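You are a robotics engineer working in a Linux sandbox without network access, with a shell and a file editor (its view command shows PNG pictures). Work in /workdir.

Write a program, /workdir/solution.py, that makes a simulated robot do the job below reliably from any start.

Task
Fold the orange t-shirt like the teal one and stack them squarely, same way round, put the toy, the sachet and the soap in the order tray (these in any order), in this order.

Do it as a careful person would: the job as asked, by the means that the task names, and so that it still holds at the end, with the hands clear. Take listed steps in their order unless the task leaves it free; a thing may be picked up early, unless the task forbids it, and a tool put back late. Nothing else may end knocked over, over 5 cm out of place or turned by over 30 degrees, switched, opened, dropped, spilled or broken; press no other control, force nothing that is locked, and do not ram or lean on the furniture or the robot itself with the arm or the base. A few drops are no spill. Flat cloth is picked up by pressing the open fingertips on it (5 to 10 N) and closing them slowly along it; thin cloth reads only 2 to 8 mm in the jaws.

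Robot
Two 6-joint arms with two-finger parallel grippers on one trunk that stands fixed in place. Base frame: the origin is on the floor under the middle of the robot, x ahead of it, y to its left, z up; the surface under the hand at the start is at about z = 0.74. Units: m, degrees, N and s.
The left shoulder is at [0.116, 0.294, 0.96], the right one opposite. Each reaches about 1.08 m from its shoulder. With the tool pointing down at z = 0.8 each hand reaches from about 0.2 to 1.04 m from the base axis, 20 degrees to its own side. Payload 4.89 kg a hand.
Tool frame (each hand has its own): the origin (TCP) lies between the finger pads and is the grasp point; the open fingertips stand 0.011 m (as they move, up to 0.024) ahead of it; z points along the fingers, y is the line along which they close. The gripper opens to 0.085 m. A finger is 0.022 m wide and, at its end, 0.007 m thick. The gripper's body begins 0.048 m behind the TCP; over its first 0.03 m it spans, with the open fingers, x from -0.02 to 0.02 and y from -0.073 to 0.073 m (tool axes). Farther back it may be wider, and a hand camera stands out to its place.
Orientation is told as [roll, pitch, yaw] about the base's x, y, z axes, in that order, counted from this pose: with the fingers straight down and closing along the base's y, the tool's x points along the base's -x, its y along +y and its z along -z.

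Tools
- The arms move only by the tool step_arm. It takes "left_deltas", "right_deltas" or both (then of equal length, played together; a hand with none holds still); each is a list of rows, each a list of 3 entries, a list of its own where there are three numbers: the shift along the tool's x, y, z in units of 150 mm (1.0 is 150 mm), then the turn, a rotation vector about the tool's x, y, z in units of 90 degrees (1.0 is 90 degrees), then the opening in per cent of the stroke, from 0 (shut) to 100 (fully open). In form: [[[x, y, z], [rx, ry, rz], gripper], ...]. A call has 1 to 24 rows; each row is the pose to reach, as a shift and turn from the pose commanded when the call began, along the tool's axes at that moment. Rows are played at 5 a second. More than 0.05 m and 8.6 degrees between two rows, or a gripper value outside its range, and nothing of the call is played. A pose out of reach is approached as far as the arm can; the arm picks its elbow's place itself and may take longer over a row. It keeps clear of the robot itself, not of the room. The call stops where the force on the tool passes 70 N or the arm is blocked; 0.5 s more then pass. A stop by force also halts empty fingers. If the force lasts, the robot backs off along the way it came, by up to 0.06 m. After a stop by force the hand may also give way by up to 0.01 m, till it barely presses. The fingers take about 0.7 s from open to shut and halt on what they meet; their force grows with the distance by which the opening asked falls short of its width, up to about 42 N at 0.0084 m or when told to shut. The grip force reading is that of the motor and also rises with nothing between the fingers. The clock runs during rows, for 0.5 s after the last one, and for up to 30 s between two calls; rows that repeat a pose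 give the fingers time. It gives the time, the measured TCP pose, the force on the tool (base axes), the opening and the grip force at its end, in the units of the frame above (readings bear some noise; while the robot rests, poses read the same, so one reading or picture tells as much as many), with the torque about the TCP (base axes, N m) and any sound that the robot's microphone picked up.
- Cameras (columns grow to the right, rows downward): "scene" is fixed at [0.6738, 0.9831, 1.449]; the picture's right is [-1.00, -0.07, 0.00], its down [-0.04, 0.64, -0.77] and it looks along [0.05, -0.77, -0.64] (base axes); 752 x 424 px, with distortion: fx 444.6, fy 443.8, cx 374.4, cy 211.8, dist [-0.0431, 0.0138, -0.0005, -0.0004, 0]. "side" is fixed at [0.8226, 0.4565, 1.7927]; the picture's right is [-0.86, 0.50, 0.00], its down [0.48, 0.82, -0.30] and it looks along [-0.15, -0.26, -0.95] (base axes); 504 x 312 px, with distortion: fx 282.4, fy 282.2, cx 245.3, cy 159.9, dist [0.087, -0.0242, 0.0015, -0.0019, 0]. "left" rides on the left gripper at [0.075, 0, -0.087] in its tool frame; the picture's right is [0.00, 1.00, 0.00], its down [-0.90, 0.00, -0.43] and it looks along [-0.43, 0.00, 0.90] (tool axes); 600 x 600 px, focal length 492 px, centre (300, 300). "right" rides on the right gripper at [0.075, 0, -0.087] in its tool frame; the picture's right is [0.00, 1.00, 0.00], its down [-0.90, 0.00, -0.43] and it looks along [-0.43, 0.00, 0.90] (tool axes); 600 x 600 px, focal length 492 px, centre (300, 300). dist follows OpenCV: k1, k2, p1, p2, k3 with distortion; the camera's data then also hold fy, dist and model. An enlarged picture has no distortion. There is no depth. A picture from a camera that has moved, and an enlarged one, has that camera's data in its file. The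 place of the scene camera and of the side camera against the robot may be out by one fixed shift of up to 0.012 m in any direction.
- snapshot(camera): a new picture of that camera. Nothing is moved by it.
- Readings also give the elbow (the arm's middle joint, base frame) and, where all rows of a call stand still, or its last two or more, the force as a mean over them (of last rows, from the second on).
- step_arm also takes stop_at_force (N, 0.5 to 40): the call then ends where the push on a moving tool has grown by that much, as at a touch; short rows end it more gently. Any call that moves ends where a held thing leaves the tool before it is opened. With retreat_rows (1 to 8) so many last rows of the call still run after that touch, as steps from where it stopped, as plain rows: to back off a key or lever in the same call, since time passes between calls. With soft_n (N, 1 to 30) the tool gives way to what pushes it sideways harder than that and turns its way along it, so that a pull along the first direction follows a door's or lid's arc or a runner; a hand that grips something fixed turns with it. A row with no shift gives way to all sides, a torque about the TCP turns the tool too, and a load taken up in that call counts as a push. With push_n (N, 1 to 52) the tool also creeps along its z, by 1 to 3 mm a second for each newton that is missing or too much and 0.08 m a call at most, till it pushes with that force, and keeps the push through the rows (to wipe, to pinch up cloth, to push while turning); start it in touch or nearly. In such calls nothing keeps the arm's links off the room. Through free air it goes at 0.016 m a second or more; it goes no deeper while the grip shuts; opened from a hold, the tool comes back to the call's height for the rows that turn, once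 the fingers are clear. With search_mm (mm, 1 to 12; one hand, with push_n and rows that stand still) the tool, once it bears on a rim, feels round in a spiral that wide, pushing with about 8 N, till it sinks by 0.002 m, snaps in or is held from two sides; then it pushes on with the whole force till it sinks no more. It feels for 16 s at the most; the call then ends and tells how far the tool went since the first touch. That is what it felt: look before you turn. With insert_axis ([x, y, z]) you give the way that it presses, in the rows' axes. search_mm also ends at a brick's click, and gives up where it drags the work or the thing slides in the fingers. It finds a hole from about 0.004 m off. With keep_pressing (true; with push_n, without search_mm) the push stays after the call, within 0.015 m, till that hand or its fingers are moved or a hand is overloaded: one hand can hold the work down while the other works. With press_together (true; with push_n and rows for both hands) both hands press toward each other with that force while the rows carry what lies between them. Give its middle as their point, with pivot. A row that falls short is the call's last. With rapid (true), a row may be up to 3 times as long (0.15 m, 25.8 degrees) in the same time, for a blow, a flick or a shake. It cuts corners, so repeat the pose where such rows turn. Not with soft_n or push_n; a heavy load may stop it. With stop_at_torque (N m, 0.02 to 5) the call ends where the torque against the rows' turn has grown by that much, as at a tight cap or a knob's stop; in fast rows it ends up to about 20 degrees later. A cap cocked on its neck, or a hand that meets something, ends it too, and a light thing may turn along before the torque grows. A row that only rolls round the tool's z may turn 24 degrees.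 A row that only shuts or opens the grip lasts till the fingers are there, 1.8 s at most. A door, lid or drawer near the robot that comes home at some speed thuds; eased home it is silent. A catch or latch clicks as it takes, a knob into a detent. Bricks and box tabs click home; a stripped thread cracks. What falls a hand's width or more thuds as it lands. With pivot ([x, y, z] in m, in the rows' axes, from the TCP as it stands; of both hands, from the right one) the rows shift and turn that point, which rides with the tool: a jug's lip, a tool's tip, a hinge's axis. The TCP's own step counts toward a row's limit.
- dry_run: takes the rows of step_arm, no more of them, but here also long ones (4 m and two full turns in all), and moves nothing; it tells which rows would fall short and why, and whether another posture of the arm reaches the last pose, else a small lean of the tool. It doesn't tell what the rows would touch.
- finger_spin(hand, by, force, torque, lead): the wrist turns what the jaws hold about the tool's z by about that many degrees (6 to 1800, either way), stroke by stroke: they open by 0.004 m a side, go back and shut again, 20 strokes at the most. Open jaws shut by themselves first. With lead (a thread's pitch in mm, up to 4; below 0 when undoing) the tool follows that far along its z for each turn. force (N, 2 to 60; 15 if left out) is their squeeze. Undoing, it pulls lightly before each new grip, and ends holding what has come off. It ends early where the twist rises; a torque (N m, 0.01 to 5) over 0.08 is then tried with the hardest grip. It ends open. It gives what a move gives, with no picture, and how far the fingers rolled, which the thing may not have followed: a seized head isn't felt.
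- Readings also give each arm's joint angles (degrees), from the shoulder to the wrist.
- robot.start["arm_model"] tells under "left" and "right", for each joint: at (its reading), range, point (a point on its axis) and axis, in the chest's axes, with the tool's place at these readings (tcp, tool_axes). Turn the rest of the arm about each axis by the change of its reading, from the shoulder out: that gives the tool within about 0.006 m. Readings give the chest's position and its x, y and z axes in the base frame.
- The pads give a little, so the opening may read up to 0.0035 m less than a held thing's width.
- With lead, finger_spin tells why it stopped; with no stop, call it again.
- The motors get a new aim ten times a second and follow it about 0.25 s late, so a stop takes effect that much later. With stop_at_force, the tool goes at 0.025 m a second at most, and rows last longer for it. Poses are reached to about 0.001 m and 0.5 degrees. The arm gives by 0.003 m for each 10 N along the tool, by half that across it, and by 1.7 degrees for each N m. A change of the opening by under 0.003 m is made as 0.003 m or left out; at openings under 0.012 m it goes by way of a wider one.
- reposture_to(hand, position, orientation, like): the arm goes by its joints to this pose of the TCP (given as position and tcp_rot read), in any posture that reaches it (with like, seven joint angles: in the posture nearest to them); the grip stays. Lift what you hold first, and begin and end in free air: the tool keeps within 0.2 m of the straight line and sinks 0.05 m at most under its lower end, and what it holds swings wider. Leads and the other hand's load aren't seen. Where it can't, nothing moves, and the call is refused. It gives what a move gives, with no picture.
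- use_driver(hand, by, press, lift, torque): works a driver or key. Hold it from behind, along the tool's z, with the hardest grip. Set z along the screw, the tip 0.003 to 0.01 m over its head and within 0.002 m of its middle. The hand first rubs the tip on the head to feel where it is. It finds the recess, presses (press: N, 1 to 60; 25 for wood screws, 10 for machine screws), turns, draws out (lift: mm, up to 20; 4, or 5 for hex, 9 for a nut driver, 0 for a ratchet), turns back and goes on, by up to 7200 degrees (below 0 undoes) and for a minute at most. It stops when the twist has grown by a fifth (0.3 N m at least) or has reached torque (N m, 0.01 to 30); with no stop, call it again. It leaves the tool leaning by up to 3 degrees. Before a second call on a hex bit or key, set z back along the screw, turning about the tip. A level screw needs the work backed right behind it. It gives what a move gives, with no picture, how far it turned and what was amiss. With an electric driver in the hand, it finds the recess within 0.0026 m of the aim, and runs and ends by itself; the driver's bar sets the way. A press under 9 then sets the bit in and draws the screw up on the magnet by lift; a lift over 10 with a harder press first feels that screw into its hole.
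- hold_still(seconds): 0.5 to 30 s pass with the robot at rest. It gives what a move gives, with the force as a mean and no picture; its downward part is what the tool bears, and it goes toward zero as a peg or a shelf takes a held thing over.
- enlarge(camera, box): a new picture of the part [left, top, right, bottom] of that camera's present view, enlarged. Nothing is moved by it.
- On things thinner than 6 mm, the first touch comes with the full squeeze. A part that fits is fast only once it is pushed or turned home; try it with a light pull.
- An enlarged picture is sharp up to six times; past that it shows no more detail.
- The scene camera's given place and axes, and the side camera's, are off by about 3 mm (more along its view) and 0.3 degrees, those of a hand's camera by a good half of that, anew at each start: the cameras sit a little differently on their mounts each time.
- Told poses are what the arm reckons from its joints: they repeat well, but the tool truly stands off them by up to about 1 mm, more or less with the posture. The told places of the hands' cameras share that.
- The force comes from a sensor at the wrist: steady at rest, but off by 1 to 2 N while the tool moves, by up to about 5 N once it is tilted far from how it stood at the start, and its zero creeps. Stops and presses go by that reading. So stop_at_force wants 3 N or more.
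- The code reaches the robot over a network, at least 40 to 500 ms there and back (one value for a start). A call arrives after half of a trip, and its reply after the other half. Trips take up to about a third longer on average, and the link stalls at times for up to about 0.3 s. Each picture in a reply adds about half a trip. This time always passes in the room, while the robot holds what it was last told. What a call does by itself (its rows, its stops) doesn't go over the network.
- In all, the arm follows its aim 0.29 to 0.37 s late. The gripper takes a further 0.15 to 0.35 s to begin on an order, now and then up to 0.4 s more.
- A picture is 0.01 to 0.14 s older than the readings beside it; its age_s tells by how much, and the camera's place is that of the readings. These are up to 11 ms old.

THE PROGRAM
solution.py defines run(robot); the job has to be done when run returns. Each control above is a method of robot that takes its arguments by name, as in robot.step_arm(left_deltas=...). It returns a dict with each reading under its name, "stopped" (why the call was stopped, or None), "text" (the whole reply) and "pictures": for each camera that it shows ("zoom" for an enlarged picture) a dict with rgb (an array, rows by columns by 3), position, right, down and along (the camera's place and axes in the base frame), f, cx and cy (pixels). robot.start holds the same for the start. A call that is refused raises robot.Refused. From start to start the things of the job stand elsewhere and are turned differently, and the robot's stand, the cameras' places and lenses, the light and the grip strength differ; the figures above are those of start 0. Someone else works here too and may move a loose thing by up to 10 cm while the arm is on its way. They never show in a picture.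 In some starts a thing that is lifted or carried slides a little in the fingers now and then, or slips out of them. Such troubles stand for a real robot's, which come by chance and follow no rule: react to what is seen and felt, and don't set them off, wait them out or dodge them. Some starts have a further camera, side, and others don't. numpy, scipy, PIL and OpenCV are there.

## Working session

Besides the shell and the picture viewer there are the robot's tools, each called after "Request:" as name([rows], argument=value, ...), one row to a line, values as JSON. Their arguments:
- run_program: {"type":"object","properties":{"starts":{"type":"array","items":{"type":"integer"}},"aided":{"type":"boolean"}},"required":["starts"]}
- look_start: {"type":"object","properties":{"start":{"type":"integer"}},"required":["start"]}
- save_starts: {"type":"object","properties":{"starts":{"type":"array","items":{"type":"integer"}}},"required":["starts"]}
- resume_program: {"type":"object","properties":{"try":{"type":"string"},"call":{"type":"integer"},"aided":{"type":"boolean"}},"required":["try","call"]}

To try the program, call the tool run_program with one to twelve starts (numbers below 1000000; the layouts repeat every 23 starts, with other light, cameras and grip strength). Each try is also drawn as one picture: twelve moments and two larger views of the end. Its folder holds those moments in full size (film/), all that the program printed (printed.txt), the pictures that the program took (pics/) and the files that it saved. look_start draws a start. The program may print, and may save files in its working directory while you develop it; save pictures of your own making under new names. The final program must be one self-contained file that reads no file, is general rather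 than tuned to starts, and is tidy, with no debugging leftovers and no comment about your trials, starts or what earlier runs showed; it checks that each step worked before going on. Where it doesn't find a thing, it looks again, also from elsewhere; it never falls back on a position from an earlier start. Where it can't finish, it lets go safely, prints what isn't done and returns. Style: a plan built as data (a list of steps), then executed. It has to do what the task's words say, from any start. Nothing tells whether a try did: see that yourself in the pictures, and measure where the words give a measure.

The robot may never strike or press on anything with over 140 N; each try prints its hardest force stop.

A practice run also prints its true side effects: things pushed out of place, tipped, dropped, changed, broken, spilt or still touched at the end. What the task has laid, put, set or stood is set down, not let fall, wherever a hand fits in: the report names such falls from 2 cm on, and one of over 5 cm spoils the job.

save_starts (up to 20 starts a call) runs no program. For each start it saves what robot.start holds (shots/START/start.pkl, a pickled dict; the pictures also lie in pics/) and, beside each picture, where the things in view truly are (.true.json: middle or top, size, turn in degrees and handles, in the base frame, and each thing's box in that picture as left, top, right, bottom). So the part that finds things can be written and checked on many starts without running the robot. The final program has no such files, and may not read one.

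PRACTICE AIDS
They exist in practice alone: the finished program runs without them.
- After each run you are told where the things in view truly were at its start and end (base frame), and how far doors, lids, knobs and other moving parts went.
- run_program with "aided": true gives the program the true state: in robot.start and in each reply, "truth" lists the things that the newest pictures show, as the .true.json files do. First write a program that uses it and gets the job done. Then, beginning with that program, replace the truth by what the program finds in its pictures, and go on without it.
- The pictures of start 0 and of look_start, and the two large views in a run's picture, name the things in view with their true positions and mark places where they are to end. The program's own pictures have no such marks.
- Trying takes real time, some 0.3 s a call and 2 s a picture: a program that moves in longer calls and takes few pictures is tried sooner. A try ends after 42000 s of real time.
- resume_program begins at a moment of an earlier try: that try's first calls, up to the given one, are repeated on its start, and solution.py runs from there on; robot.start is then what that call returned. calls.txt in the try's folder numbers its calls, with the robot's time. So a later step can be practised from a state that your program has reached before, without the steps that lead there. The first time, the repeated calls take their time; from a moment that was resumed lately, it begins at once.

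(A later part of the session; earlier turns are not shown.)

```bash
cd /workdir; ls; ls src dev; wc -l src/*.py dev/*.py
```

```text
__pycache__
dev
pics
runs
shots
solution.py
src
src_009
src_010
src_012
start0
dev:
big.py
build.sh
devkit.py
e1.py
e2.py
e3.py
e4.py
e5.py
e6.py
e7.py
e8.py
kin.py
lib0.py
looks.py
m.png
m3.py
m3b.py
m5.py
m_left.png
m_right.png
mock.py
mont.py
mont2.py
stk.py
t.png
t1.png
t1.py
t2.py
t3.py
t4.py
t5.py
t6.py
t7.py
tile.py
tops.py
vis0.py
vt.py
zc.py

src:
a_core.py
b_boxes.py
b_cloth.py
c_hands.py
d_eyes.py
e_open.py
f_fold.py
g_things.py
h_plan.py
   310 src/a_core.py
    67 src/b_boxes.py
   140 src/b_cloth.py
   254 src/c_hands.py
    51 src/d_eyes.py
   247 src/e_open.py
   178 src/f_fold.py
   135 src/g_things.py
    85 src/h_plan.py
    15 dev/big.py
    36 dev/devkit.py
    50 dev/e1.py
    78 dev/e2.py
   153 dev/e3.py
    24 dev/e4.py
    29 dev/e5.py
    44 dev/e6.py
    46 dev/e7.py
     9 dev/e8.py
     9 dev/kin.py
    93 dev/lib0.py
    16 dev/looks.py
    13 dev/m3.py
    11 dev/m3b.py
    67 dev/m5.py
    48 dev/mock.py
    10 dev/mont.py
    16 dev/mont2.py
    24 dev/stk.py
    11 dev/t1.py
     8 dev/t2.py
    20 dev/t3.py
    17 dev/t4.py
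    14 dev/t5.py
    13 dev/t6.py
    18 dev/t7.py
    15 dev/tile.py
    17 dev/tops.py
    33 dev/vis0.py
    14 dev/vt.py
     9 dev/zc.py
  2447 total
```

```bash
cd /workdir; for f in src/a_*.py src/b_*.py; do echo "#### $f"; cat $f; done
```

```text
#### src/a_core.py
"""Folds the orange t-shirt, stacks it on the teal one, and puts the soap, the sachet and the toy in the order tray."""

import itertools
import math
from collections import namedtuple
from functools import partial

import cv2
import numpy as np
from scipy import ndimage, optimize
from scipy.spatial.transform import Rotation

HANDS = ("left", "right")
SIDE = {"left": 1.0, "right": -1.0}
OTHER = {"left": "right", "right": "left"}
DOWN = np.diag([-1.0, 1.0, -1.0])
UP = np.array([0.0, 0.0, 1.0])
TABLE = 0.74
STROKE = 0.085
MAX_STRETCH = 0.808


class Trouble(Exception):
    """A step could not be done."""


# ---------------------------------------------------------------- geometry

def vec(*values):
    return np.array(values, float)


def at(xy, z):
    return vec(xy[0], xy[1], z)


def unit(v):
    return np.asarray(v, float) / max(np.linalg.norm(v), 1e-9)


def way(degrees):
    return vec(math.cos(math.radians(degrees)), math.sin(math.radians(degrees)))


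def bearing(v):
    return math.degrees(math.atan2(v[1], v[0]))


def wrap(degrees, period=360.0):
    return (degrees + period / 2) % period - period / 2


def across(v):
    return vec(-v[1], v[0])


def tipped(yaw, lean):
    """Tool axes (for many, too): fingers down, turned by yaw, then tipped along a level vector of degrees."""
    yaw, lean = np.asarray(yaw, float), np.asarray(lean, float)
    tip = Rotation.from_rotvec(lean[..., [1, 0, 0]] * vec(1, -1, 0), degrees=True)
    return (tip * Rotation.from_rotvec(yaw[..., None] * UP, degrees=True)).as_matrix() @ DOWN


def tool(yaw=0.0, pitch=0.0):
    return tipped(yaw, pitch * way(yaw))


def tips_ahead(opening):
    """How far the fingertips stand ahead of the TCP at an opening given in per cent."""
    swing = 0.0376 - STROKE * (1 - opening / 100) / 2
    return math.sqrt(0.0571 ** 2 - swing ** 2) - 0.0325


def tcp_over(tips, axes, opening):
    """TCP position that centres the fingertips on a point, with their lowest edge at its height."""
    sag = 0.009 * np.abs(axes[..., 2, 0]) + (STROKE * opening / 200 + 0.003) * np.abs(axes[..., 2, 1])
    return tips - tips_ahead(opening) * axes[..., 2] + np.asarray(sag)[..., None] * UP


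def shoulder(hand):
    return vec(0.06, 0.42 * SIDE[hand], 0.96)


def outward(hand, position):
    return bearing(position[:2] - shoulder(hand)[:2])


class Posture:
    """How an arm stands for each of a number of tool poses: whether it reaches, and balls that cover it."""

    UPPER_ARM, FOREARM = 0.425, 0.392
    RADII = np.array([0.014, 0.02, 0.026] * 2 + [0.03] * 2 + [0.045] * 4 + [0.047] * 3 + [0.046, 0.05, 0.055] + [0.06] * 4)

    def __init__(self, hand, position, axes, opening=100.0):
        position, axes, side = np.reshape(position, (-1, 3)), np.reshape(axes, (-1, 3, 3)), SIDE[hand]
        wrist = position - 0.242 * axes[..., 2] - shoulder(hand)
        angle = np.arctan2(wrist[:, 1], wrist[:, 0]) + side * np.arcsin(0.134 / np.maximum(np.hypot(*wrist.T[:2]), 0.135))
        ahead = np.stack([np.cos(angle), np.sin(angle), 0 * angle], 1)
        outer = side * np.cross(UP, ahead)
        link = side * np.cross(axes[..., 2], outer)
        bend = np.linalg.norm(link, axis=1)
        joint = wrist - 0.1 * link / np.maximum(bend, 1e-6)[:, None]
        run, rise = np.sum(joint * ahead, 1), joint[:, 2]
        self.stretch = np.hypot(run, rise)
        self.roll = np.degrees(np.arctan2(np.sum(link * axes[..., 1], 1), -np.sum(link * axes[..., 0], 1)))
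        self.reached = (self.stretch > 0.2) & (self.stretch <= MAX_STRETCH) & (bend > 0.5) & (np.abs(self.roll) < 168)

        cosine = (self.UPPER_ARM ** 2 + self.stretch ** 2 - self.FOREARM ** 2) / (2 * self.UPPER_ARM * self.stretch)
        slope = np.arctan2(rise, run) + np.arccos(np.clip(cosine, -1, 1))
        elbow = self.UPPER_ARM * (np.cos(slope)[:, None] * ahead + np.sin(slope)[:, None] * UP)
        arm = ([joint + shift * outer for shift in (-0.02, 0.06, 0.135)] +
               [(1 - part) * (joint + 0.134 * outer) + part * elbow - 0.007 * outer for part in (0.2, 0.45, 0.7, 1.0)] +
               [part * elbow - 0.138 * outer for part in (1.0, 0.7, 0.4)])
        half = STROKE * opening / 200
        gripper = np.array([(0, s * y, z) for s in (1, -1) for y, z in ((half + 0.004, 0.008), (half + 0.02, -0.028), (0.05, -0.063))] +
                           [(0.075, y, -0.1) for y in (0.02, -0.02)] + [(0, 0, -back) for back in (0.1, 0.15, 0.2, 0.25)])
        self.balls = np.concatenate([position[:, None] + gripper @ axes.transpose(0, 2, 1), shoulder(hand) + np.stack(arm, 1)], 1)
        room = self.balls[..., 2] - self.RADII - TABLE
        self.fits = self.reached & (np.hypot(*wrist.T[:2]) > 0.25) & (room[:, 6:8].min(1) > 0.014) & (room[:, 8:].min(1) > 0.04)


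def gap_between(left, right):
    """Free distance between the two arms, given the balls of their postures."""
    squares = np.sum(left ** 2, -1)[..., :, None] + np.sum(right ** 2, -1)[..., None, :] - 2 * left @ np.swapaxes(right, -1, -2)
    return np.min(np.sqrt(np.maximum(squares, 0)) - Posture.RADII[:, None] - Posture.RADII, axis=(-1, -2))


def reaches(hand, position, axes):
    return Posture(hand, position, axes).reached[0]


def within_reach(hand, position, axes):
    """The position, drawn toward the shoulder as far as the arm needs."""
    for _ in range(3):
        excess = Posture(hand, position, axes).stretch[0] - MAX_STRETCH - 0.003
        if excess > 0:
            position = position - excess * at(way(outward(hand, position)), 0.0)
    return position


def wrist_turn(hand, start, goal):
    """Rotation vector from one pose to another, the way round that the wrist allows."""
    turn = Rotation.from_matrix(start[1].T @ goal[1]).as_rotvec()
    roll = np.diff(Posture(hand, [start[0], goal[0]], [start[1], goal[1]]).roll)[0]
    if abs(turn[2]) > 0.5 and abs(roll - math.degrees(turn[2])) > 180:
        return turn - 2 * math.pi * unit(turn)
    return turn


# ---------------------------------------------------------------- arms

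class Arms:
    """Moves the two hands through base-frame waypoints (position, axes, opening)."""

    def __init__(self, robot):
        self.robot = robot
        self.position, self.axes, self.width, self.force = {}, {}, {}, {}
        self.read(robot.start)
        self.opening = {h: 0.0 if self.width[h] < 0.02 else min(100.0, 100 * self.width[h] / STROKE) for h in HANDS}

    def read(self, reply):
        self.reply = reply
        for h in HANDS:
            self.position[h] = np.array(reply[h + "_position"], float)
            self.axes[h] = Rotation.from_euler("xyz", reply[h + "_tcp_rot"], degrees=True).as_matrix() @ DOWN
            self.width[h] = reply[h + "_width"]
            self.force[h] = np.array(reply[h + "_contact_force"], float)

    def pose(self, hand):
        return self.position[hand], self.axes[hand], self.opening[hand]

    def row(self, hand, pose):
        own = self.axes[hand].T
        shift = own @ (pose[0] - self.position[hand]) / 0.15
        turn = Rotation.from_matrix(own @ pose[1]).as_rotvec(degrees=True) / 90
        return [shift.tolist(), turn.tolist(), float(np.clip(pose[2], 0, 100))]

    def rows_through(self, routes, step, swing):
        """Poses row by row. The hands pass their waypoints together; a fourth entry asks for so many rows."""
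        now = {h: self.pose(h) for h in routes}
        poses = {h: [] for h in routes}
        for k in range(max(map(len, routes.values()))):
            count, goal, turn = 1, {}, {}
            for h, route in routes.items():
                point = (tuple(route[k]) if k < len(route) else ()) + (None,) * 4
                goal[h] = tuple(old if new is None else new for old, new in zip(now[h], point))
                turn[h] = wrist_turn(h, now[h], goal[h])
                count = max(count, point[3] or 1, math.ceil(np.linalg.norm(goal[h][0] - now[h][0]) / step),
                            math.ceil(math.degrees(np.linalg.norm(turn[h])) / swing))
            for h in routes:
                for part in np.arange(1, count + 1) / count:
                    axes = now[h][1] @ Rotation.from_rotvec(part * turn[h]).as_matrix()
                    position = within_reach(h, now[h][0] + part * (goal[h][0] - now[h][0]), axes)
                    poses[h].append((position, axes, now[h][2] + part * (goal[h][2] - now[h][2])))
            now = goal
        return poses

    def move(self, routes, step=0.046, swing=7.8, **options):
        """Plays the routes; returns why the robot stopped early, or None."""
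        poses = self.rows_through(routes, step, swing)
        if step > 0.046 or swing > 7.8:
            options["rapid"] = True
        total = len(next(iter(poses.values())))
        size = math.ceil(total / math.ceil(total / 24))
        for first in range(0, total, size):
            part = {h: rows[first:first + size] for h, rows in poses.items()}
            deltas = {h + "_deltas": [self.row(h, pose) for pose in rows] for h, rows in part.items()}
            self.read(self.robot.step_arm(**deltas, **options))
            if self.reply["stopped"]:
                return self.reply["stopped"]
            for h, rows in part.items():
                self.opening[h] = rows[-1][2]
            if any(np.linalg.norm(self.position[h] - rows[-1][0]) > 0.035 for h, rows in part.items()):
                return "the arm fell short"
        return None

    def hurry(self, routes):
        """Moves empty hands quickly through free air: together, or one after the other where they would meet."""
        parts = [routes]
        if len(routes) == 2:
            poses = self.rows_through(routes, 0.05, 11.0)
            left, right = (Posture(h, *zip(*(pose[:2] for pose in [self.pose(h)] + poses[h]))).balls for h in HANDS)
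            gaps = gap_between(left[:, None], right[None])
            least = [np.diagonal(gaps).min(), min(gaps[:, 0].min(), gaps[-1].min()), min(gaps[0].min(), gaps[:, -1].min())]
            orders = [parts] + [[{h: routes[h]} for h in hands] for hands in (HANDS, HANDS[::-1])]
            parts = orders[int(np.argmax(np.minimum(least, 0.02)))]
        for part in parts:
            why = self.move(part, step=0.10, swing=22.0)
            if why:
                return why
        return None

    def picture(self, camera):
        return self.robot.snapshot(camera=camera)["pictures"][camera]


# ---------------------------------------------------------------- pictures

def project(picture, points):
    """Pixel columns, rows and depths of base-frame points."""
    offset = np.asarray(points, np.float32) - picture["position"].astype(np.float32)
    depth = offset @ picture["along"].astype(np.float32)
    x, y = (offset @ picture[k].astype(np.float32) / np.maximum(depth, 1e-3) for k in ("right", "down"))
    if "dist" in picture:
        k1, k2, p1, p2, k3 = picture["dist"]
        r2 = np.minimum(x * x + y * y, 2.0)
        gain = 1 + r2 * (k1 + r2 * (k2 + r2 * k3))
        x, y = (x * gain + 2 * p1 * x * y + p2 * (r2 + 2 * x * x), y * gain + p1 * (r2 + 2 * y * y) + 2 * p2 * x * y)
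    return picture["cx"] + picture["f"] * x, picture["cy"] + picture.get("fy", picture["f"]) * y, depth


class Grid:
    """A level raster over the table: rows run along x, columns along y."""

    def __init__(self, low, high, cell):
        self.low, self.cell = vec(*low), cell
        self.shape = tuple(int((b - a) / cell) for a, b in zip(low, high))
        self.xy = (self.low + cell * np.stack(np.indices(self.shape), -1)).astype(np.float32)

    def index(self, points):
        return (np.asarray(points) - self.low) / self.cell

    def place(self, indices):
        return self.low + self.cell * np.asarray(indices, float)

    def view(self, picture, z, image=None):
        """The picture (or an image of its size) as it falls on the plane at height z, and where it covers."""
        image = picture["rgb"] if image is None else image
        u, v, depth = project(picture, np.dstack([self.xy, np.full(self.shape, z, np.float32)]))
        seen = (depth > 0.02) & (u > 1) & (v > 1) & (u < image.shape[1] - 1) & (v < image.shape[0] - 1)
        u, v = (np.where(seen, c - 0.5, -9).astype(np.float32) for c in (u, v))
        return cv2.remap(image, u, v, cv2.INTER_LINEAR), seen


# Hue range in degrees, least saturation and least brightness (0 to 1).
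COLOURS = {
    "orange": (13, 35, 0.42, 0.08),
    "teal": (160, 200, 0.33, 0.12),
    "toy": (-16, 10, 0.50, 0.12),
    "soap": (115, 160, 0.35, 0.12),
    "sachet": (245, 295, 0.25, 0.12),
    "tray": (39, 64, 0.50, 0.12),
}


def coloured(rgb, name):
    low, high, saturation, brightness = COLOURS[name]
    hsv = cv2.cvtColor(cv2.GaussianBlur(rgb.astype(np.float32) / 255, (0, 0), 0.8), cv2.COLOR_RGB2HSV)
    return ((hsv[..., 0] - low) % 360 <= high - low) & (hsv[..., 1] > saturation) & (hsv[..., 2] > brightness)


def disc(radius):
    size = 2 * max(1, int(round(radius))) + 1
    return cv2.getStructuringElement(cv2.MORPH_ELLIPSE, (size, size))


def morph(mask, operation, radius):
    return cv2.morphologyEx(mask.astype(np.uint8), operation, disc(radius)) > 0


def largest(mask):
    labels, count = ndimage.label(mask)
    if count == 0:
        return mask
    return labels == 1 + np.argmax(np.bincount(labels.ravel())[1:])


def outline(grid, mask):
    contours, _ = cv2.findContours(mask.astype(np.uint8), cv2.RETR_EXTERNAL, cv2.CHAIN_APPROX_NONE)
    return grid.place(max(contours, key=len)[:, 0, ::-1])
#### src/b_boxes.py


# ---------------------------------------------------------------- solid things in pictures

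PILE_TOP = TABLE + 0.04
PILE_HALF = vec(0.122, 0.1075)

# Length and width of a thing, and the heights over the table between which its colour shows.
SHAPES = {
    "teal": (0.235, 0.210, 0.027, 0.035),
    "tray": (0.150, 0.150, 0.003, 0.035),
    "toy": (0.068, 0.031, 0.008, 0.014),
    "sachet": (0.060, 0.042, 0.004, 0.014),
    "soap": (0.062, 0.038, 0.002, 0.021),
}


class Box:
    """The rectangle round a footprint."""

    def __init__(self, points):
        centre, size, angle = cv2.minAreaRect(np.asarray(points, np.float32))
        self.centre, self.length, self.width = vec(*centre), max(size), min(size)
        self.yaw = wrap(angle if size[0] >= size[1] else angle + 90, 180)

    def corners(self):
        along, aside = way(self.yaw) * self.length / 2, across(way(self.yaw)) * self.width / 2
        return self.centre + np.array([along + aside, along - aside, -along - aside, -along + aside])

    def misfit(self, name):
        length, width = SHAPES[name][:2]
        return max(abs(self.length / length - 1), abs(self.width / width - 1))


def cast(picture, pixels, z):
    """Where the rays through these pixels of a hand camera meet the plane at height z."""
    x, y = (pixels[:, 0] - picture["cx"]) / picture["f"], (pixels[:, 1] - picture["cy"]) / picture["f"]
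    rays = picture["along"] + x[:, None] * picture["right"] + y[:, None] * picture["down"]
    reach = (z - picture["position"][2]) / np.minimum(rays[:, 2], -0.05)
    return (picture["position"] + reach[:, None] * rays)[:, :2].astype(np.float32)


def find_box(picture, name, tolerance, base=TABLE):
    """The patch of a thing's colour whose footprint comes closest to its size, or None."""
    gap = 0.007 * picture["f"] / (picture["position"][2] - base)
    mask = morph(morph(coloured(picture["rgb"], name), cv2.MORPH_OPEN, 1), cv2.MORPH_CLOSE, gap)
    boxes = []
    for contour in cv2.findContours(mask.astype(np.uint8), cv2.RETR_EXTERNAL, cv2.CHAIN_APPROX_SIMPLE)[0]:
        if cv2.contourArea(contour) > 60:
            pixels = cv2.convexHull(contour)[:, 0] + 0.5
            low, high = (cv2.convexHull(1000 * cast(picture, pixels, base + z)) for z in SHAPES[name][2:])
            area, footprint = cv2.intersectConvexConvex(low, high)
            if area > 0:
                boxes.append(Box(footprint[:, 0] / 1000))
    best = min(boxes, key=lambda box: box.misfit(name), default=None)
    return best if best and best.misfit(name) < tolerance else None


def collar_marks(picture, box, heading):
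    """How strongly the seams of a collar show at that end of the teal shirt."""
    grid = Grid(box.centre - 0.15, box.centre + 0.15, 0.001)
    rgb, _ = grid.view(picture, PILE_TOP)
    shade = np.log(rgb.max(2).astype(np.float32) + 8)
    lines = cv2.GaussianBlur(shade, (0, 0), 5) - cv2.GaussianBlur(shade, (0, 0), 1.5)
    run, aside = (grid.xy - box.centre) @ way(heading), (grid.xy - box.centre) @ across(way(heading))
    patch = morph(coloured(rgb, "teal"), cv2.MORPH_ERODE, 12) & (run > 0.04) & (run < 0.088) & (np.abs(aside) < 0.055)
    return np.sqrt(np.mean(lines[patch] ** 2)) if patch.any() else 0.0
#### src/b_cloth.py


# ---------------------------------------------------------------- cloth in pictures

class Tip:
    """A pointed corner of the cloth's outline."""

    def __init__(self, point, out, angle, quality, index):
        self.point, self.out, self.angle, self.quality, self.index = point, out, angle, quality, index


class Cloth:
    """The shirt as one picture shows it, drawn on a level raster."""

    STEP = 0.002

    def __init__(self, picture, grid, z):
        self.grid = grid
        self.rgb, self.seen = grid.view(picture, z)
        share, _ = grid.view(picture, z, coloured(picture["rgb"], "orange").astype(np.float32))
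        self.plain = largest(morph(share > 0.5, cv2.MORPH_OPEN, 0.002 / grid.cell))
        self.mask = ndimage.binary_fill_holes(morph(self.plain, cv2.MORPH_CLOSE, 0.002 / grid.cell))
        self.area = self.mask.sum() * grid.cell ** 2
        self.rim = self.even_rim() if self.area > 2e-4 else None

    def even_rim(self):
        """The outline, counter-clockwise and evenly spaced."""
        rim = ndimage.gaussian_filter1d(outline(self.grid, self.mask), 1.5, axis=0, mode="wrap")
        if cv2.contourArea(rim.astype(np.float32), oriented=True) < 0:
            rim = rim[::-1]
        rim = np.vstack([rim, rim[:1]])
        run = np.concatenate([[0], np.cumsum(np.linalg.norm(np.diff(rim, axis=0), axis=1))])
        return np.stack([np.interp(np.arange(0, run[-1], self.STEP), run, c) for c in rim.T], 1)

    def creases(self):
        """How steeply the shading changes, per centimetre, inside the cloth."""
        inside = morph(self.plain, cv2.MORPH_ERODE, 0.003 / self.grid.cell).astype(np.float32)
        sigma = 0.003 / self.grid.cell
        shade = np.log(self.rgb[..., 0].astype(np.float32) + 8)
        shade = cv2.GaussianBlur(shade * inside, (0, 0), sigma) / (cv2.GaussianBlur(inside, (0, 0), sigma) + 1e-6)
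        return np.hypot(*np.gradient(shade)) * 0.01 / self.grid.cell, inside > 0

    def tips(self, arm=10):
        """Corners of the outline; crisp corners of smooth cloth get the best quality."""
        rim, count = self.rim, len(self.rim)
        ahead, behind = np.roll(rim, -arm, 0) - rim, np.roll(rim, arm, 0) - rim
        angle = np.degrees(np.arctan2(ahead[:, 0] * behind[:, 1] - ahead[:, 1] * behind[:, 0],
                                      np.sum(ahead * behind, 1))) % 360
        steep, inside = self.creases()
        found = []
        for i in np.flatnonzero((angle == ndimage.minimum_filter1d(angle, 2 * arm + 1, mode="wrap")) & (angle < 135)):
            sides = [rim[(i + s * np.arange(2, arm + 1)) % count] for s in (1, -1)]
            ways = [unit(side[-1] - side[0]) for side in sides]
            opening = math.degrees(math.acos(np.clip(ways[0] @ ways[1], -1, 1)))
            out = -unit(unit(ahead[i]) + unit(behind[i]))
            close = rim[(i + np.arange(-3, 4)) % count]
            point = close[np.argmax(close @ out)]
            near = inside & (np.linalg.norm(self.grid.xy - (point - 0.01 * out), axis=2) < 0.022)
            rough = np.sqrt(np.mean(steep[near] ** 2)) if near.any() else 1.0
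            quality = np.clip((135 - opening) / 40, 0, 1) * np.clip(1.25 - 4 * rough, 0.15, 1)
            found.append(Tip(point, out, opening, quality, i))
        return found

    def print_area(self):
        """Area of the picture on the shirt's front that shows."""
        holes = morph(self.mask & ~self.plain, cv2.MORPH_OPEN, 0.002 / self.grid.cell)
        return holes.sum() * self.grid.cell ** 2

    def overhang(self, a, b):
        """How far the cloth reaches past the line through two points, on its lesser side."""
        beyond = (self.rim - a) @ across(unit(b - a))
        return max(0.0, min(beyond.max(), -beyond.min()))

    def follow(self, tip, sense, length):
        """The outline from a tip on, in one sense, for a length."""
        return self.rim[(tip.index + sense * np.arange(int(length / self.STEP) + 1)) % len(self.rim)]

    def between(self, a, b):
        """Sense and length of the shorter way along the outline from one tip to another."""
        steps = (b.index - a.index + len(self.rim) // 2) % len(self.rim) - len(self.rim) // 2
        return (1 if steps > 0 else -1), abs(steps) * self.STEP

    def profile(self, tip, sense, length):
        """Run along, and depth inside, the chord of a stretch of the outline."""
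        path = self.follow(tip, sense, length) - tip.point
        along = unit(path[-1])
        return path @ along, path @ across(along) * sense

    def is_flank(self, cuff, hem):
        """Whether the outline runs from a cuff's upper corner along cuff and side seam to the hem's corner."""
        span = np.linalg.norm(hem.point - cuff.point)
        sense, length = self.between(cuff, hem)
        if not 0.30 < span < 0.41 or length > 1.4 * span or self.overhang(cuff.point, hem.point) > 0.03:
            return False
        run, depth = self.profile(cuff, sense, length)
        sleeve, armpit, body = (run > 0.03) & (run < 0.075), (run > 0.06) & (run < 0.17), run > span - 0.08
        notch = depth[armpit].max()
        return (max(depth[sleeve].min() + 0.02, depth[body].max() + 0.012, depth.max() - 0.004, 0.035) < notch < 0.12
                and depth[run > 0.17].min() > -0.012)

    def is_shoulders(self, cuff, collar):
        """Whether the outline runs from a cuff's upper corner over shoulder and neck to the far collar point."""
        span = np.linalg.norm(collar.point - cuff.point)
        sense, length = self.between(cuff, collar)
        if not 0.26 < span < 0.37 or not 0.30 < length < 0.43:
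            return False
        run, depth = self.profile(cuff, sense, 0.18)
        if run[-1] < 0.165 or depth.max() > 0.007:
            return False
        _, bulge = self.profile(cuff, sense, length)
        _, armpit = self.profile(cuff, -sense, 0.24)
        _, neck = self.profile(collar, -sense, 0.115)
        return bulge.min() < -0.02 and armpit[10:85].max() > 0.018 and neck.max() > 0.0075

    def collar(self, toward):
        """The two collar points at the end that faces a direction, or None."""
        hull = np.sort(cv2.convexHull(self.rim.astype(np.float32), returnPoints=False)[:, 0])
        for i, j in zip(hull, np.roll(hull, -1)):
            chord = self.rim[j] - self.rim[i]
            notch = (self.rim[np.arange(i, i + (j - i) % len(self.rim)) % len(self.rim)] - self.rim[i]) @ across(unit(chord))
            if 0.07 < np.linalg.norm(chord) < 0.145 and -across(unit(chord)) @ toward > 0.9 and 0.006 < notch.max() < 0.04:
                return self.rim[[i, j]]
        return None

    def side(self, origin, along, out, start, end):
        """The straight line that best follows one side: a point of it, its direction, and how far the side strays."""
        run, reach = (self.rim - origin) @ along, (self.rim - origin) @ out
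        marks = np.arange(start, end, 0.005)
        found = np.array([(t, reach[np.abs(run - t) < 0.004].max()) for t in marks if np.any(np.abs(run - t) < 0.004)])
        if len(found) < max(3, len(marks) // 2):
            raise Trouble("a side of the shirt is not where it should be")
        line = optimize.least_squares(lambda p: p[0] + p[1] * found[:, 0] - found[:, 1],
                                      [np.median(found[:, 1]), 0.0], loss="soft_l1", f_scale=0.002)
        return origin + line.x[0] * out, unit(along + line.x[1] * out), np.abs(line.fun).max()

    def farthest(self, direction):
        return self.rim[np.argmax(self.rim @ direction)]

    def middle(self):
        return (self.rim.min(0) + self.rim.max(0)) / 2
```

```bash
cd /workdir; for f in src/c_*.py src/d_*.py; do echo "#### $f"; cat $f; done
```

```text
#### src/c_hands.py


# ---------------------------------------------------------------- two hands on the cloth

HOVER = 0.085
CLEARANCE = 0.025
SOFT_GRIP = 11.0
UPRIGHT = vec(0.0, 0.0)
LEANS = np.array([UPRIGHT] + [size * way(d) for size in (5, 10, 15, 20, 26, 32, 40, 48, 56, 64, 72) for d in range(0, 360, 20)])


class Options:
    """Ways for one hand to have its fingertips at a place, cheapest first, without those that the arm cannot take."""

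    def __init__(self, hand, tips, opening, yaws, leans, costs, rise=0.0):
        axes = tipped(yaws, leans)
        positions = tcp_over(tips, axes, opening)
        low, raised = (Posture(hand, positions + height * UP, axes, opening) for height in (0.0, rise))
        order = [i for i in np.argsort(costs) if low.fits[i] and raised.reached[i]][:120]
        self.yaws, self.leans, self.costs = yaws[order], leans[order], costs[order]
        self.balls = np.stack([low.balls[order], raised.balls[order]], 1)


def choose(options):
    """For each hand the yaw and lean that cost least and keep the arms clear of each other; None if there are none."""
    if not all(len(own.costs) for own in options.values()):
        return None
    picks = {h: 0 for h in options}
    if len(options) == 2:
        left, right, least = options["left"], options["right"], math.inf
        for i, own in enumerate(left.costs):
            count = np.searchsorted(right.costs, least - own)
            if count == 0:
                break
            clear = np.flatnonzero(gap_between(left.balls[i], right.balls[:count]).min(1) > CLEARANCE)
            if len(clear):
                least, picks = own + right.costs[clear[0]], {"left": i, "right": clear[0]}
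        if least == math.inf:
            return None
    return {h: (options[h].yaws[i], options[h].leans[i]) for h, i in picks.items()}


class CornerPinch:
    """Takes the cloth a little way in from a corner, with the jaws closing across the corner."""

    JAWS_ACROSS, SKEWS = 0, (0, 15, -15, 30, -30, 45, -45, 60, -60)

    def __init__(self, point, out, inset, opening, tilt=0.0):
        self.point, self.out, self.inset, self.opening, self.height = point, out, inset, opening, 0.0015
        self.yaw, self.lean, self.wish = None, None, -tilt * out

    def spot(self):
        return self.point - self.inset * self.out

    def grip(self):
        """The point of the cloth that comes to be between the fingertips."""
        return self.spot()

    def pose(self, rise=0.0):
        axes = tipped(self.yaw, self.lean)
        return tcp_over(at(self.spot(), TABLE + self.height + rise), axes, self.opening), axes, self.opening

    def closing(self):
        return [(None, None, 0.0)]

    def deepen(self):
        self.inset += 0.004
        self.height -= 0.0007

    def options(self, hand, turn):
        """The ways to take the cloth here if the hand is then to turn by so many degrees."""
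        tips = at(self.spot(), TABLE + self.height)
        skew, flip, pitch = np.array(list(itertools.product(self.SKEWS, (0, 180), range(-45, 46, 5))), float).T
        ahead = outward(hand, tips) + 9 * SIDE[hand]
        twist = wrap(bearing(self.out) + self.JAWS_ACROSS + flip + skew - ahead)
        facing = np.array([way(yaw) for yaw in ahead + twist])
        leans = self.wish + (pitch - facing @ self.wish)[:, None] * facing
        costs = ((2 * skew / max(self.SKEWS)) ** 2 + np.sum((leans - self.wish) ** 2, 1) / 20 ** 2
                 + (np.maximum(np.abs(twist), np.abs(twist + turn)) / 155) ** 6)
        return Options(hand, tips, self.opening, ahead + twist, leans, costs, HOVER)

    def rim_near(self, cloth, lane):
        """How far beyond the expected point the rim runs in a lane through it."""
        offsets = np.zeros((0, 2)) if cloth.rim is None else cloth.rim - self.point
        beyond = offsets @ self.out
        close = (np.abs(beyond) < 0.028) & (np.abs(offsets @ across(self.out)) < lane)
        if not close.any():
            raise Trouble("the shirt is not where it was seen")
        return beyond[close].max()

    def adjust(self, cloth):
        """Moves the pinch to where a close picture shows its place."""
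        self.rim_near(cloth, 0.02)
        tips = [t.point for t in cloth.tips() if np.linalg.norm(t.point - self.point) < 0.018 and t.out @ self.out > 0.6]
        self.point = min(tips or [self.point], key=lambda point: np.linalg.norm(point - self.point))


class EdgePinch(CornerPinch):
    """Takes a bite of an edge: the inner finger pins the cloth, the outer one gathers it along the table."""

    JAWS_ACROSS, SKEWS = 90, (0, 10, -10, 20, -20)

    def __init__(self, cloth, through, out, bite, thickness, tilt=0.0):
        offsets = cloth.rim - through
        lane = np.abs(offsets @ across(out)) < 0.01
        if not lane.any():
            raise Trouble("an edge of the shirt is not where it should be")
        gape = bite + 0.007
        opening = 100 * gape / math.cos(math.radians(tilt)) / STROKE
        super().__init__(through + (offsets[lane] @ out).max() * out, out, bite - gape / 2, opening, tilt)
        self.bite, self.thickness, self.height = bite, thickness, 0.0

    def grip(self):
        return self.point - (self.bite - 0.003) * self.out

    def closing(self):
        axes, route = tipped(self.yaw, self.lean), [(None, None, None)]
        for part in (0.2, 0.4, 0.6, 0.8, 1.0):
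            tips = at(self.spot() + part * (self.grip() - self.spot()), TABLE + self.height + part ** 3 * self.thickness / 2)
            route.append((tcp_over(tips, axes, (1 - part) * self.opening), axes, (1 - part) * self.opening))
        return route + [(None, None, 0.0)]

    def deepen(self):
        self.height -= 0.0007

    def adjust(self, cloth):
        self.point = self.point + self.rim_near(cloth, 0.01) * self.out


def plan_pinches(pinches, turns=None):
    """Gives both pinches a yaw and a lean that the arms reach without meeting; returns whether there are any."""
    chosen = choose({h: pinches[h].options(h, turns[h] if turns else 0.0) for h in HANDS})
    for h in chosen or ():
        pinches[h].yaw, pinches[h].lean = chosen[h]
    return chosen is not None


def heading_of(places):
    """Bearing from the right hand's place to the left hand's."""
    return 90 + wrap(bearing(places["left"] - places["right"]) - 90)


def spots_of(pinches):
    return {h: pinches[h].spot() for h in HANDS}


def bar(centre, height, heading, span):
    """Fingertip places at the two ends of a level line."""
    return {h: at(centre + SIDE[h] * span / 2 * way(heading), TABLE + height) for h in HANDS}


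def holding(tips, yaws, wishes, before):
    """Yaws and leans for shut hands at these places: as wished and as before, as far as reach and clearance allow."""
    options = {}
    for h in tips:
        ahead = outward(h, tips[h]) + 9 * SIDE[h]
        yaw = ahead + np.clip(yaws[h] - ahead, -155, 155)
        leans = np.vstack([wishes[h], before[h], LEANS])
        costs = np.sum((leans - wishes[h]) ** 2 + 0.5 * (leans - before[h]) ** 2, 1)
        options[h] = Options(h, tips[h], 0.0, np.full(len(leans), yaw), leans, costs)
    chosen = choose(options)
    if chosen is None:
        raise Trouble("the arms cannot carry the shirt there")
    return chosen


def shut_at(tips, yaw, lean):
    axes = tipped(yaw, lean)
    return tcp_over(tips, axes, 0.0), axes, 0.0


def holders(arms, thickness=0.0006):
    """The hands that are shut on cloth."""
    return [h for h in HANDS if arms.opening[h] < 1 and arms.width[h] > thickness]


class Hold:
    """Both hands with the cloth in them."""

    def __init__(self, arms, pinches):
        self.arms, self.pinches = arms, pinches
        self.grips = {h: pinches[h].grip() for h in HANDS}
        self.yaws, self.leans, self.wishes = ({h: getattr(pinches[h], key) for h in HANDS} for key in ("yaw", "lean", "wish"))

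    def tips(self):
        return {h: self.arms.position[h] + tips_ahead(0.0) * self.arms.axes[h][:, 2] for h in HANDS}

    def carry(self, *stations, turns=None, lean=None, **options):
        """Moves the fingertips through the stations, turning and leaning evenly, and checks that both still hold."""
        routes, first = {h: [] for h in HANDS}, dict(self.wishes)
        for k, tips in enumerate(stations, 1):
            for h in HANDS:
                self.yaws[h] += turns[h] / len(stations) if turns else 0.0
                self.wishes[h] = first[h] if lean is None else first[h] + (lean - first[h]) * k / len(stations)
            for h, (yaw, own) in holding(tips, self.yaws, self.wishes, self.leans).items():
                self.leans[h] = own
                routes[h].append(shut_at(tips[h], yaw, own))
        why = self.arms.move(routes, **options)
        if why and "stop_at_force" not in options:
            raise Trouble("the hands were stopped (%s)" % why)
        if holders(self.arms) != list(HANDS):
            raise Trouble("the shirt slipped out of a hand")

    def swing_to(self, tips, turns, **options):
        """Brings the fingertips to these places by shifting and turning the line between them."""
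        start, end = (np.append(sum(ends.values()) / 2, (heading_of(ends), np.linalg.norm((ends["left"] - ends["right"])[:2])))
                      for ends in (self.tips(), tips))
        start[2] = max(start[2], TABLE + 0.08)
        slope = (tips["left"][2] - tips["right"][2]) / 2
        stations = []
        for part in np.linspace(0.0, 1.0, 6):
            x, y, z, heading, span = start + part * (end - start)
            stations.append({h: place + part * slope * SIDE[h] * UP for h, place in bar(vec(x, y), z - TABLE, heading, span).items()})
        self.carry(*stations, turns=turns, lean=UPRIGHT, **options)

    def let_go(self, sweep=UPRIGHT):
        """Opens the hands and draws them back, first along the cloth by a sweep."""
        arms = self.arms
        arms.move({h: [(None, None, max(42.0, self.pinches[h].opening))] for h in HANDS})
        swept = {h: arms.position[h] + at(sweep, 0.004) for h in HANDS}
        arms.move({h: [(swept[h], None, None, 2)] * int(sweep.any()) + [(swept[h] + 0.045 * UP - 0.04 * arms.axes[h][:, 2],)] for h in HANDS})


def take(arms, pinches, tries):
    """Looks at both places once more from close by, then pinches the cloth there."""
    hover = {h: pinches[h].pose(HOVER) for h in HANDS}
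    if arms.hurry({h: [(hover[h][0] - 0.05 * hover[h][1][:, 2], *hover[h][1:]), hover[h]] for h in HANDS}):
        raise Trouble("the hands did not get to the shirt")
    empty = HANDS
    for attempt in range(tries):
        if attempt:
            arms.move({h: [(None, None, pinches[h].opening)] for h in empty})
            arms.move({h: [pinches[h].pose(HOVER)] for h in empty})
        for h in empty:
            pinch = pinches[h]
            pinch.adjust(Cloth(arms.picture(h), Grid(pinch.point - 0.06, pinch.point + 0.06, 0.0005), TABLE + 0.004))
            if attempt:
                pinch.deepen()
            log("pinch", h, pinch.point, "yaw", pinch.yaw, "lean", pinch.lean)
        arms.move({h: [pinches[h].pose(0.04), pinches[h].pose(0.008), pinches[h].pose()] + pinches[h].closing() for h in empty})
        for _ in range(2):
            soft = [h for h in holders(arms) if arms.reply[h + "_grasp_force"] < SOFT_GRIP]
            if soft:
                arms.move({h: [(None, None, 100 * (arms.width[h] + 0.011) / STROKE), (None, None, 0.0)] for h in soft})
        empty = [h for h in HANDS if h not in holders(arms, 0.0015)]
        if not empty:
            return Hold(arms, pinches)
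    raise Trouble("the fingers did not catch the cloth")


def open_hands(arms, hands=HANDS):
    """Opens the hands just enough to let go of anything and draws them back."""
    arms.move({h: [(None, None, np.clip(100 * (arms.width[h] + 0.007) / STROKE, 38.0, 100.0))] for h in hands})
    arms.move({h: [(arms.position[h] - 0.05 * arms.axes[h][:, 2],)] for h in hands})
#### src/d_eyes.py


# ---------------------------------------------------------------- looking for things

CAMERA_PLACE = vec(0.075, 0.0, -0.087)
CAMERA_ALONG = unit(vec(-0.43, 0.0, 0.90))
CAMERA_SLANT = 25.5
LOOKOUTS = [(0.75, 0.33), (0.55, 0.40), (0.95, 0.30), (0.75, 0.60), (0.75, 0.05), (0.40, 0.15), (0.95, -0.10)]


def viewing(hand, target, distance, yaw=None):
    """A pose from which the hand's camera sees a point from as steeply above as the arm allows."""
    for slant in np.arange(0.0, 61.0, 5.0):
        axes = tool(outward(hand, target) if yaw is None else yaw, slant - CAMERA_SLANT)
        position = target - axes @ (distance * CAMERA_ALONG + CAMERA_PLACE)
        if reaches(hand, position, axes):
            break
    return position, axes, 100.0


def clear_of_table(arms, hand, height=0.13):
    """A first waypoint straight up, for a hand that stands low."""
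    position = arms.position[hand]
    return [(at(position, TABLE + height),)] if position[2] < TABLE + height - 0.02 else []


def look_at(arms, xy, distance):
    """A picture of a place on the table, taken by the left hand."""
    arms.hurry({"left": clear_of_table(arms, "left") + [viewing("left", at(xy, TABLE), distance)]})
    return arms.picture("left")


def search(arms, name, hint=None):
    """Finds a thing roughly: where it was last seen, or else from one lookout after another."""
    for xy in ([] if hint is None else [hint]) + LOOKOUTS:
        box = find_box(look_at(arms, xy, 0.55), name, 0.45)
        if box:
            return box
    raise Trouble("the %s is nowhere to be seen" % name)


def measure(arms, name, distance, hint=None):
    """Finds a thing and looks at it squarely from close by; returns its footprint and that picture."""
    for _ in range(4):
        hint = search(arms, name).centre if hint is None else hint
        picture = look_at(arms, hint, distance)
        box = find_box(picture, name, 0.45)
        if box and box.misfit(name) < 0.2 and np.linalg.norm(box.centre - hint) < 0.1 * distance:
            return box, picture
        hint = (box or search(arms, name, hint)).centre
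    raise Trouble("the %s cannot be made out clearly" % name)
```

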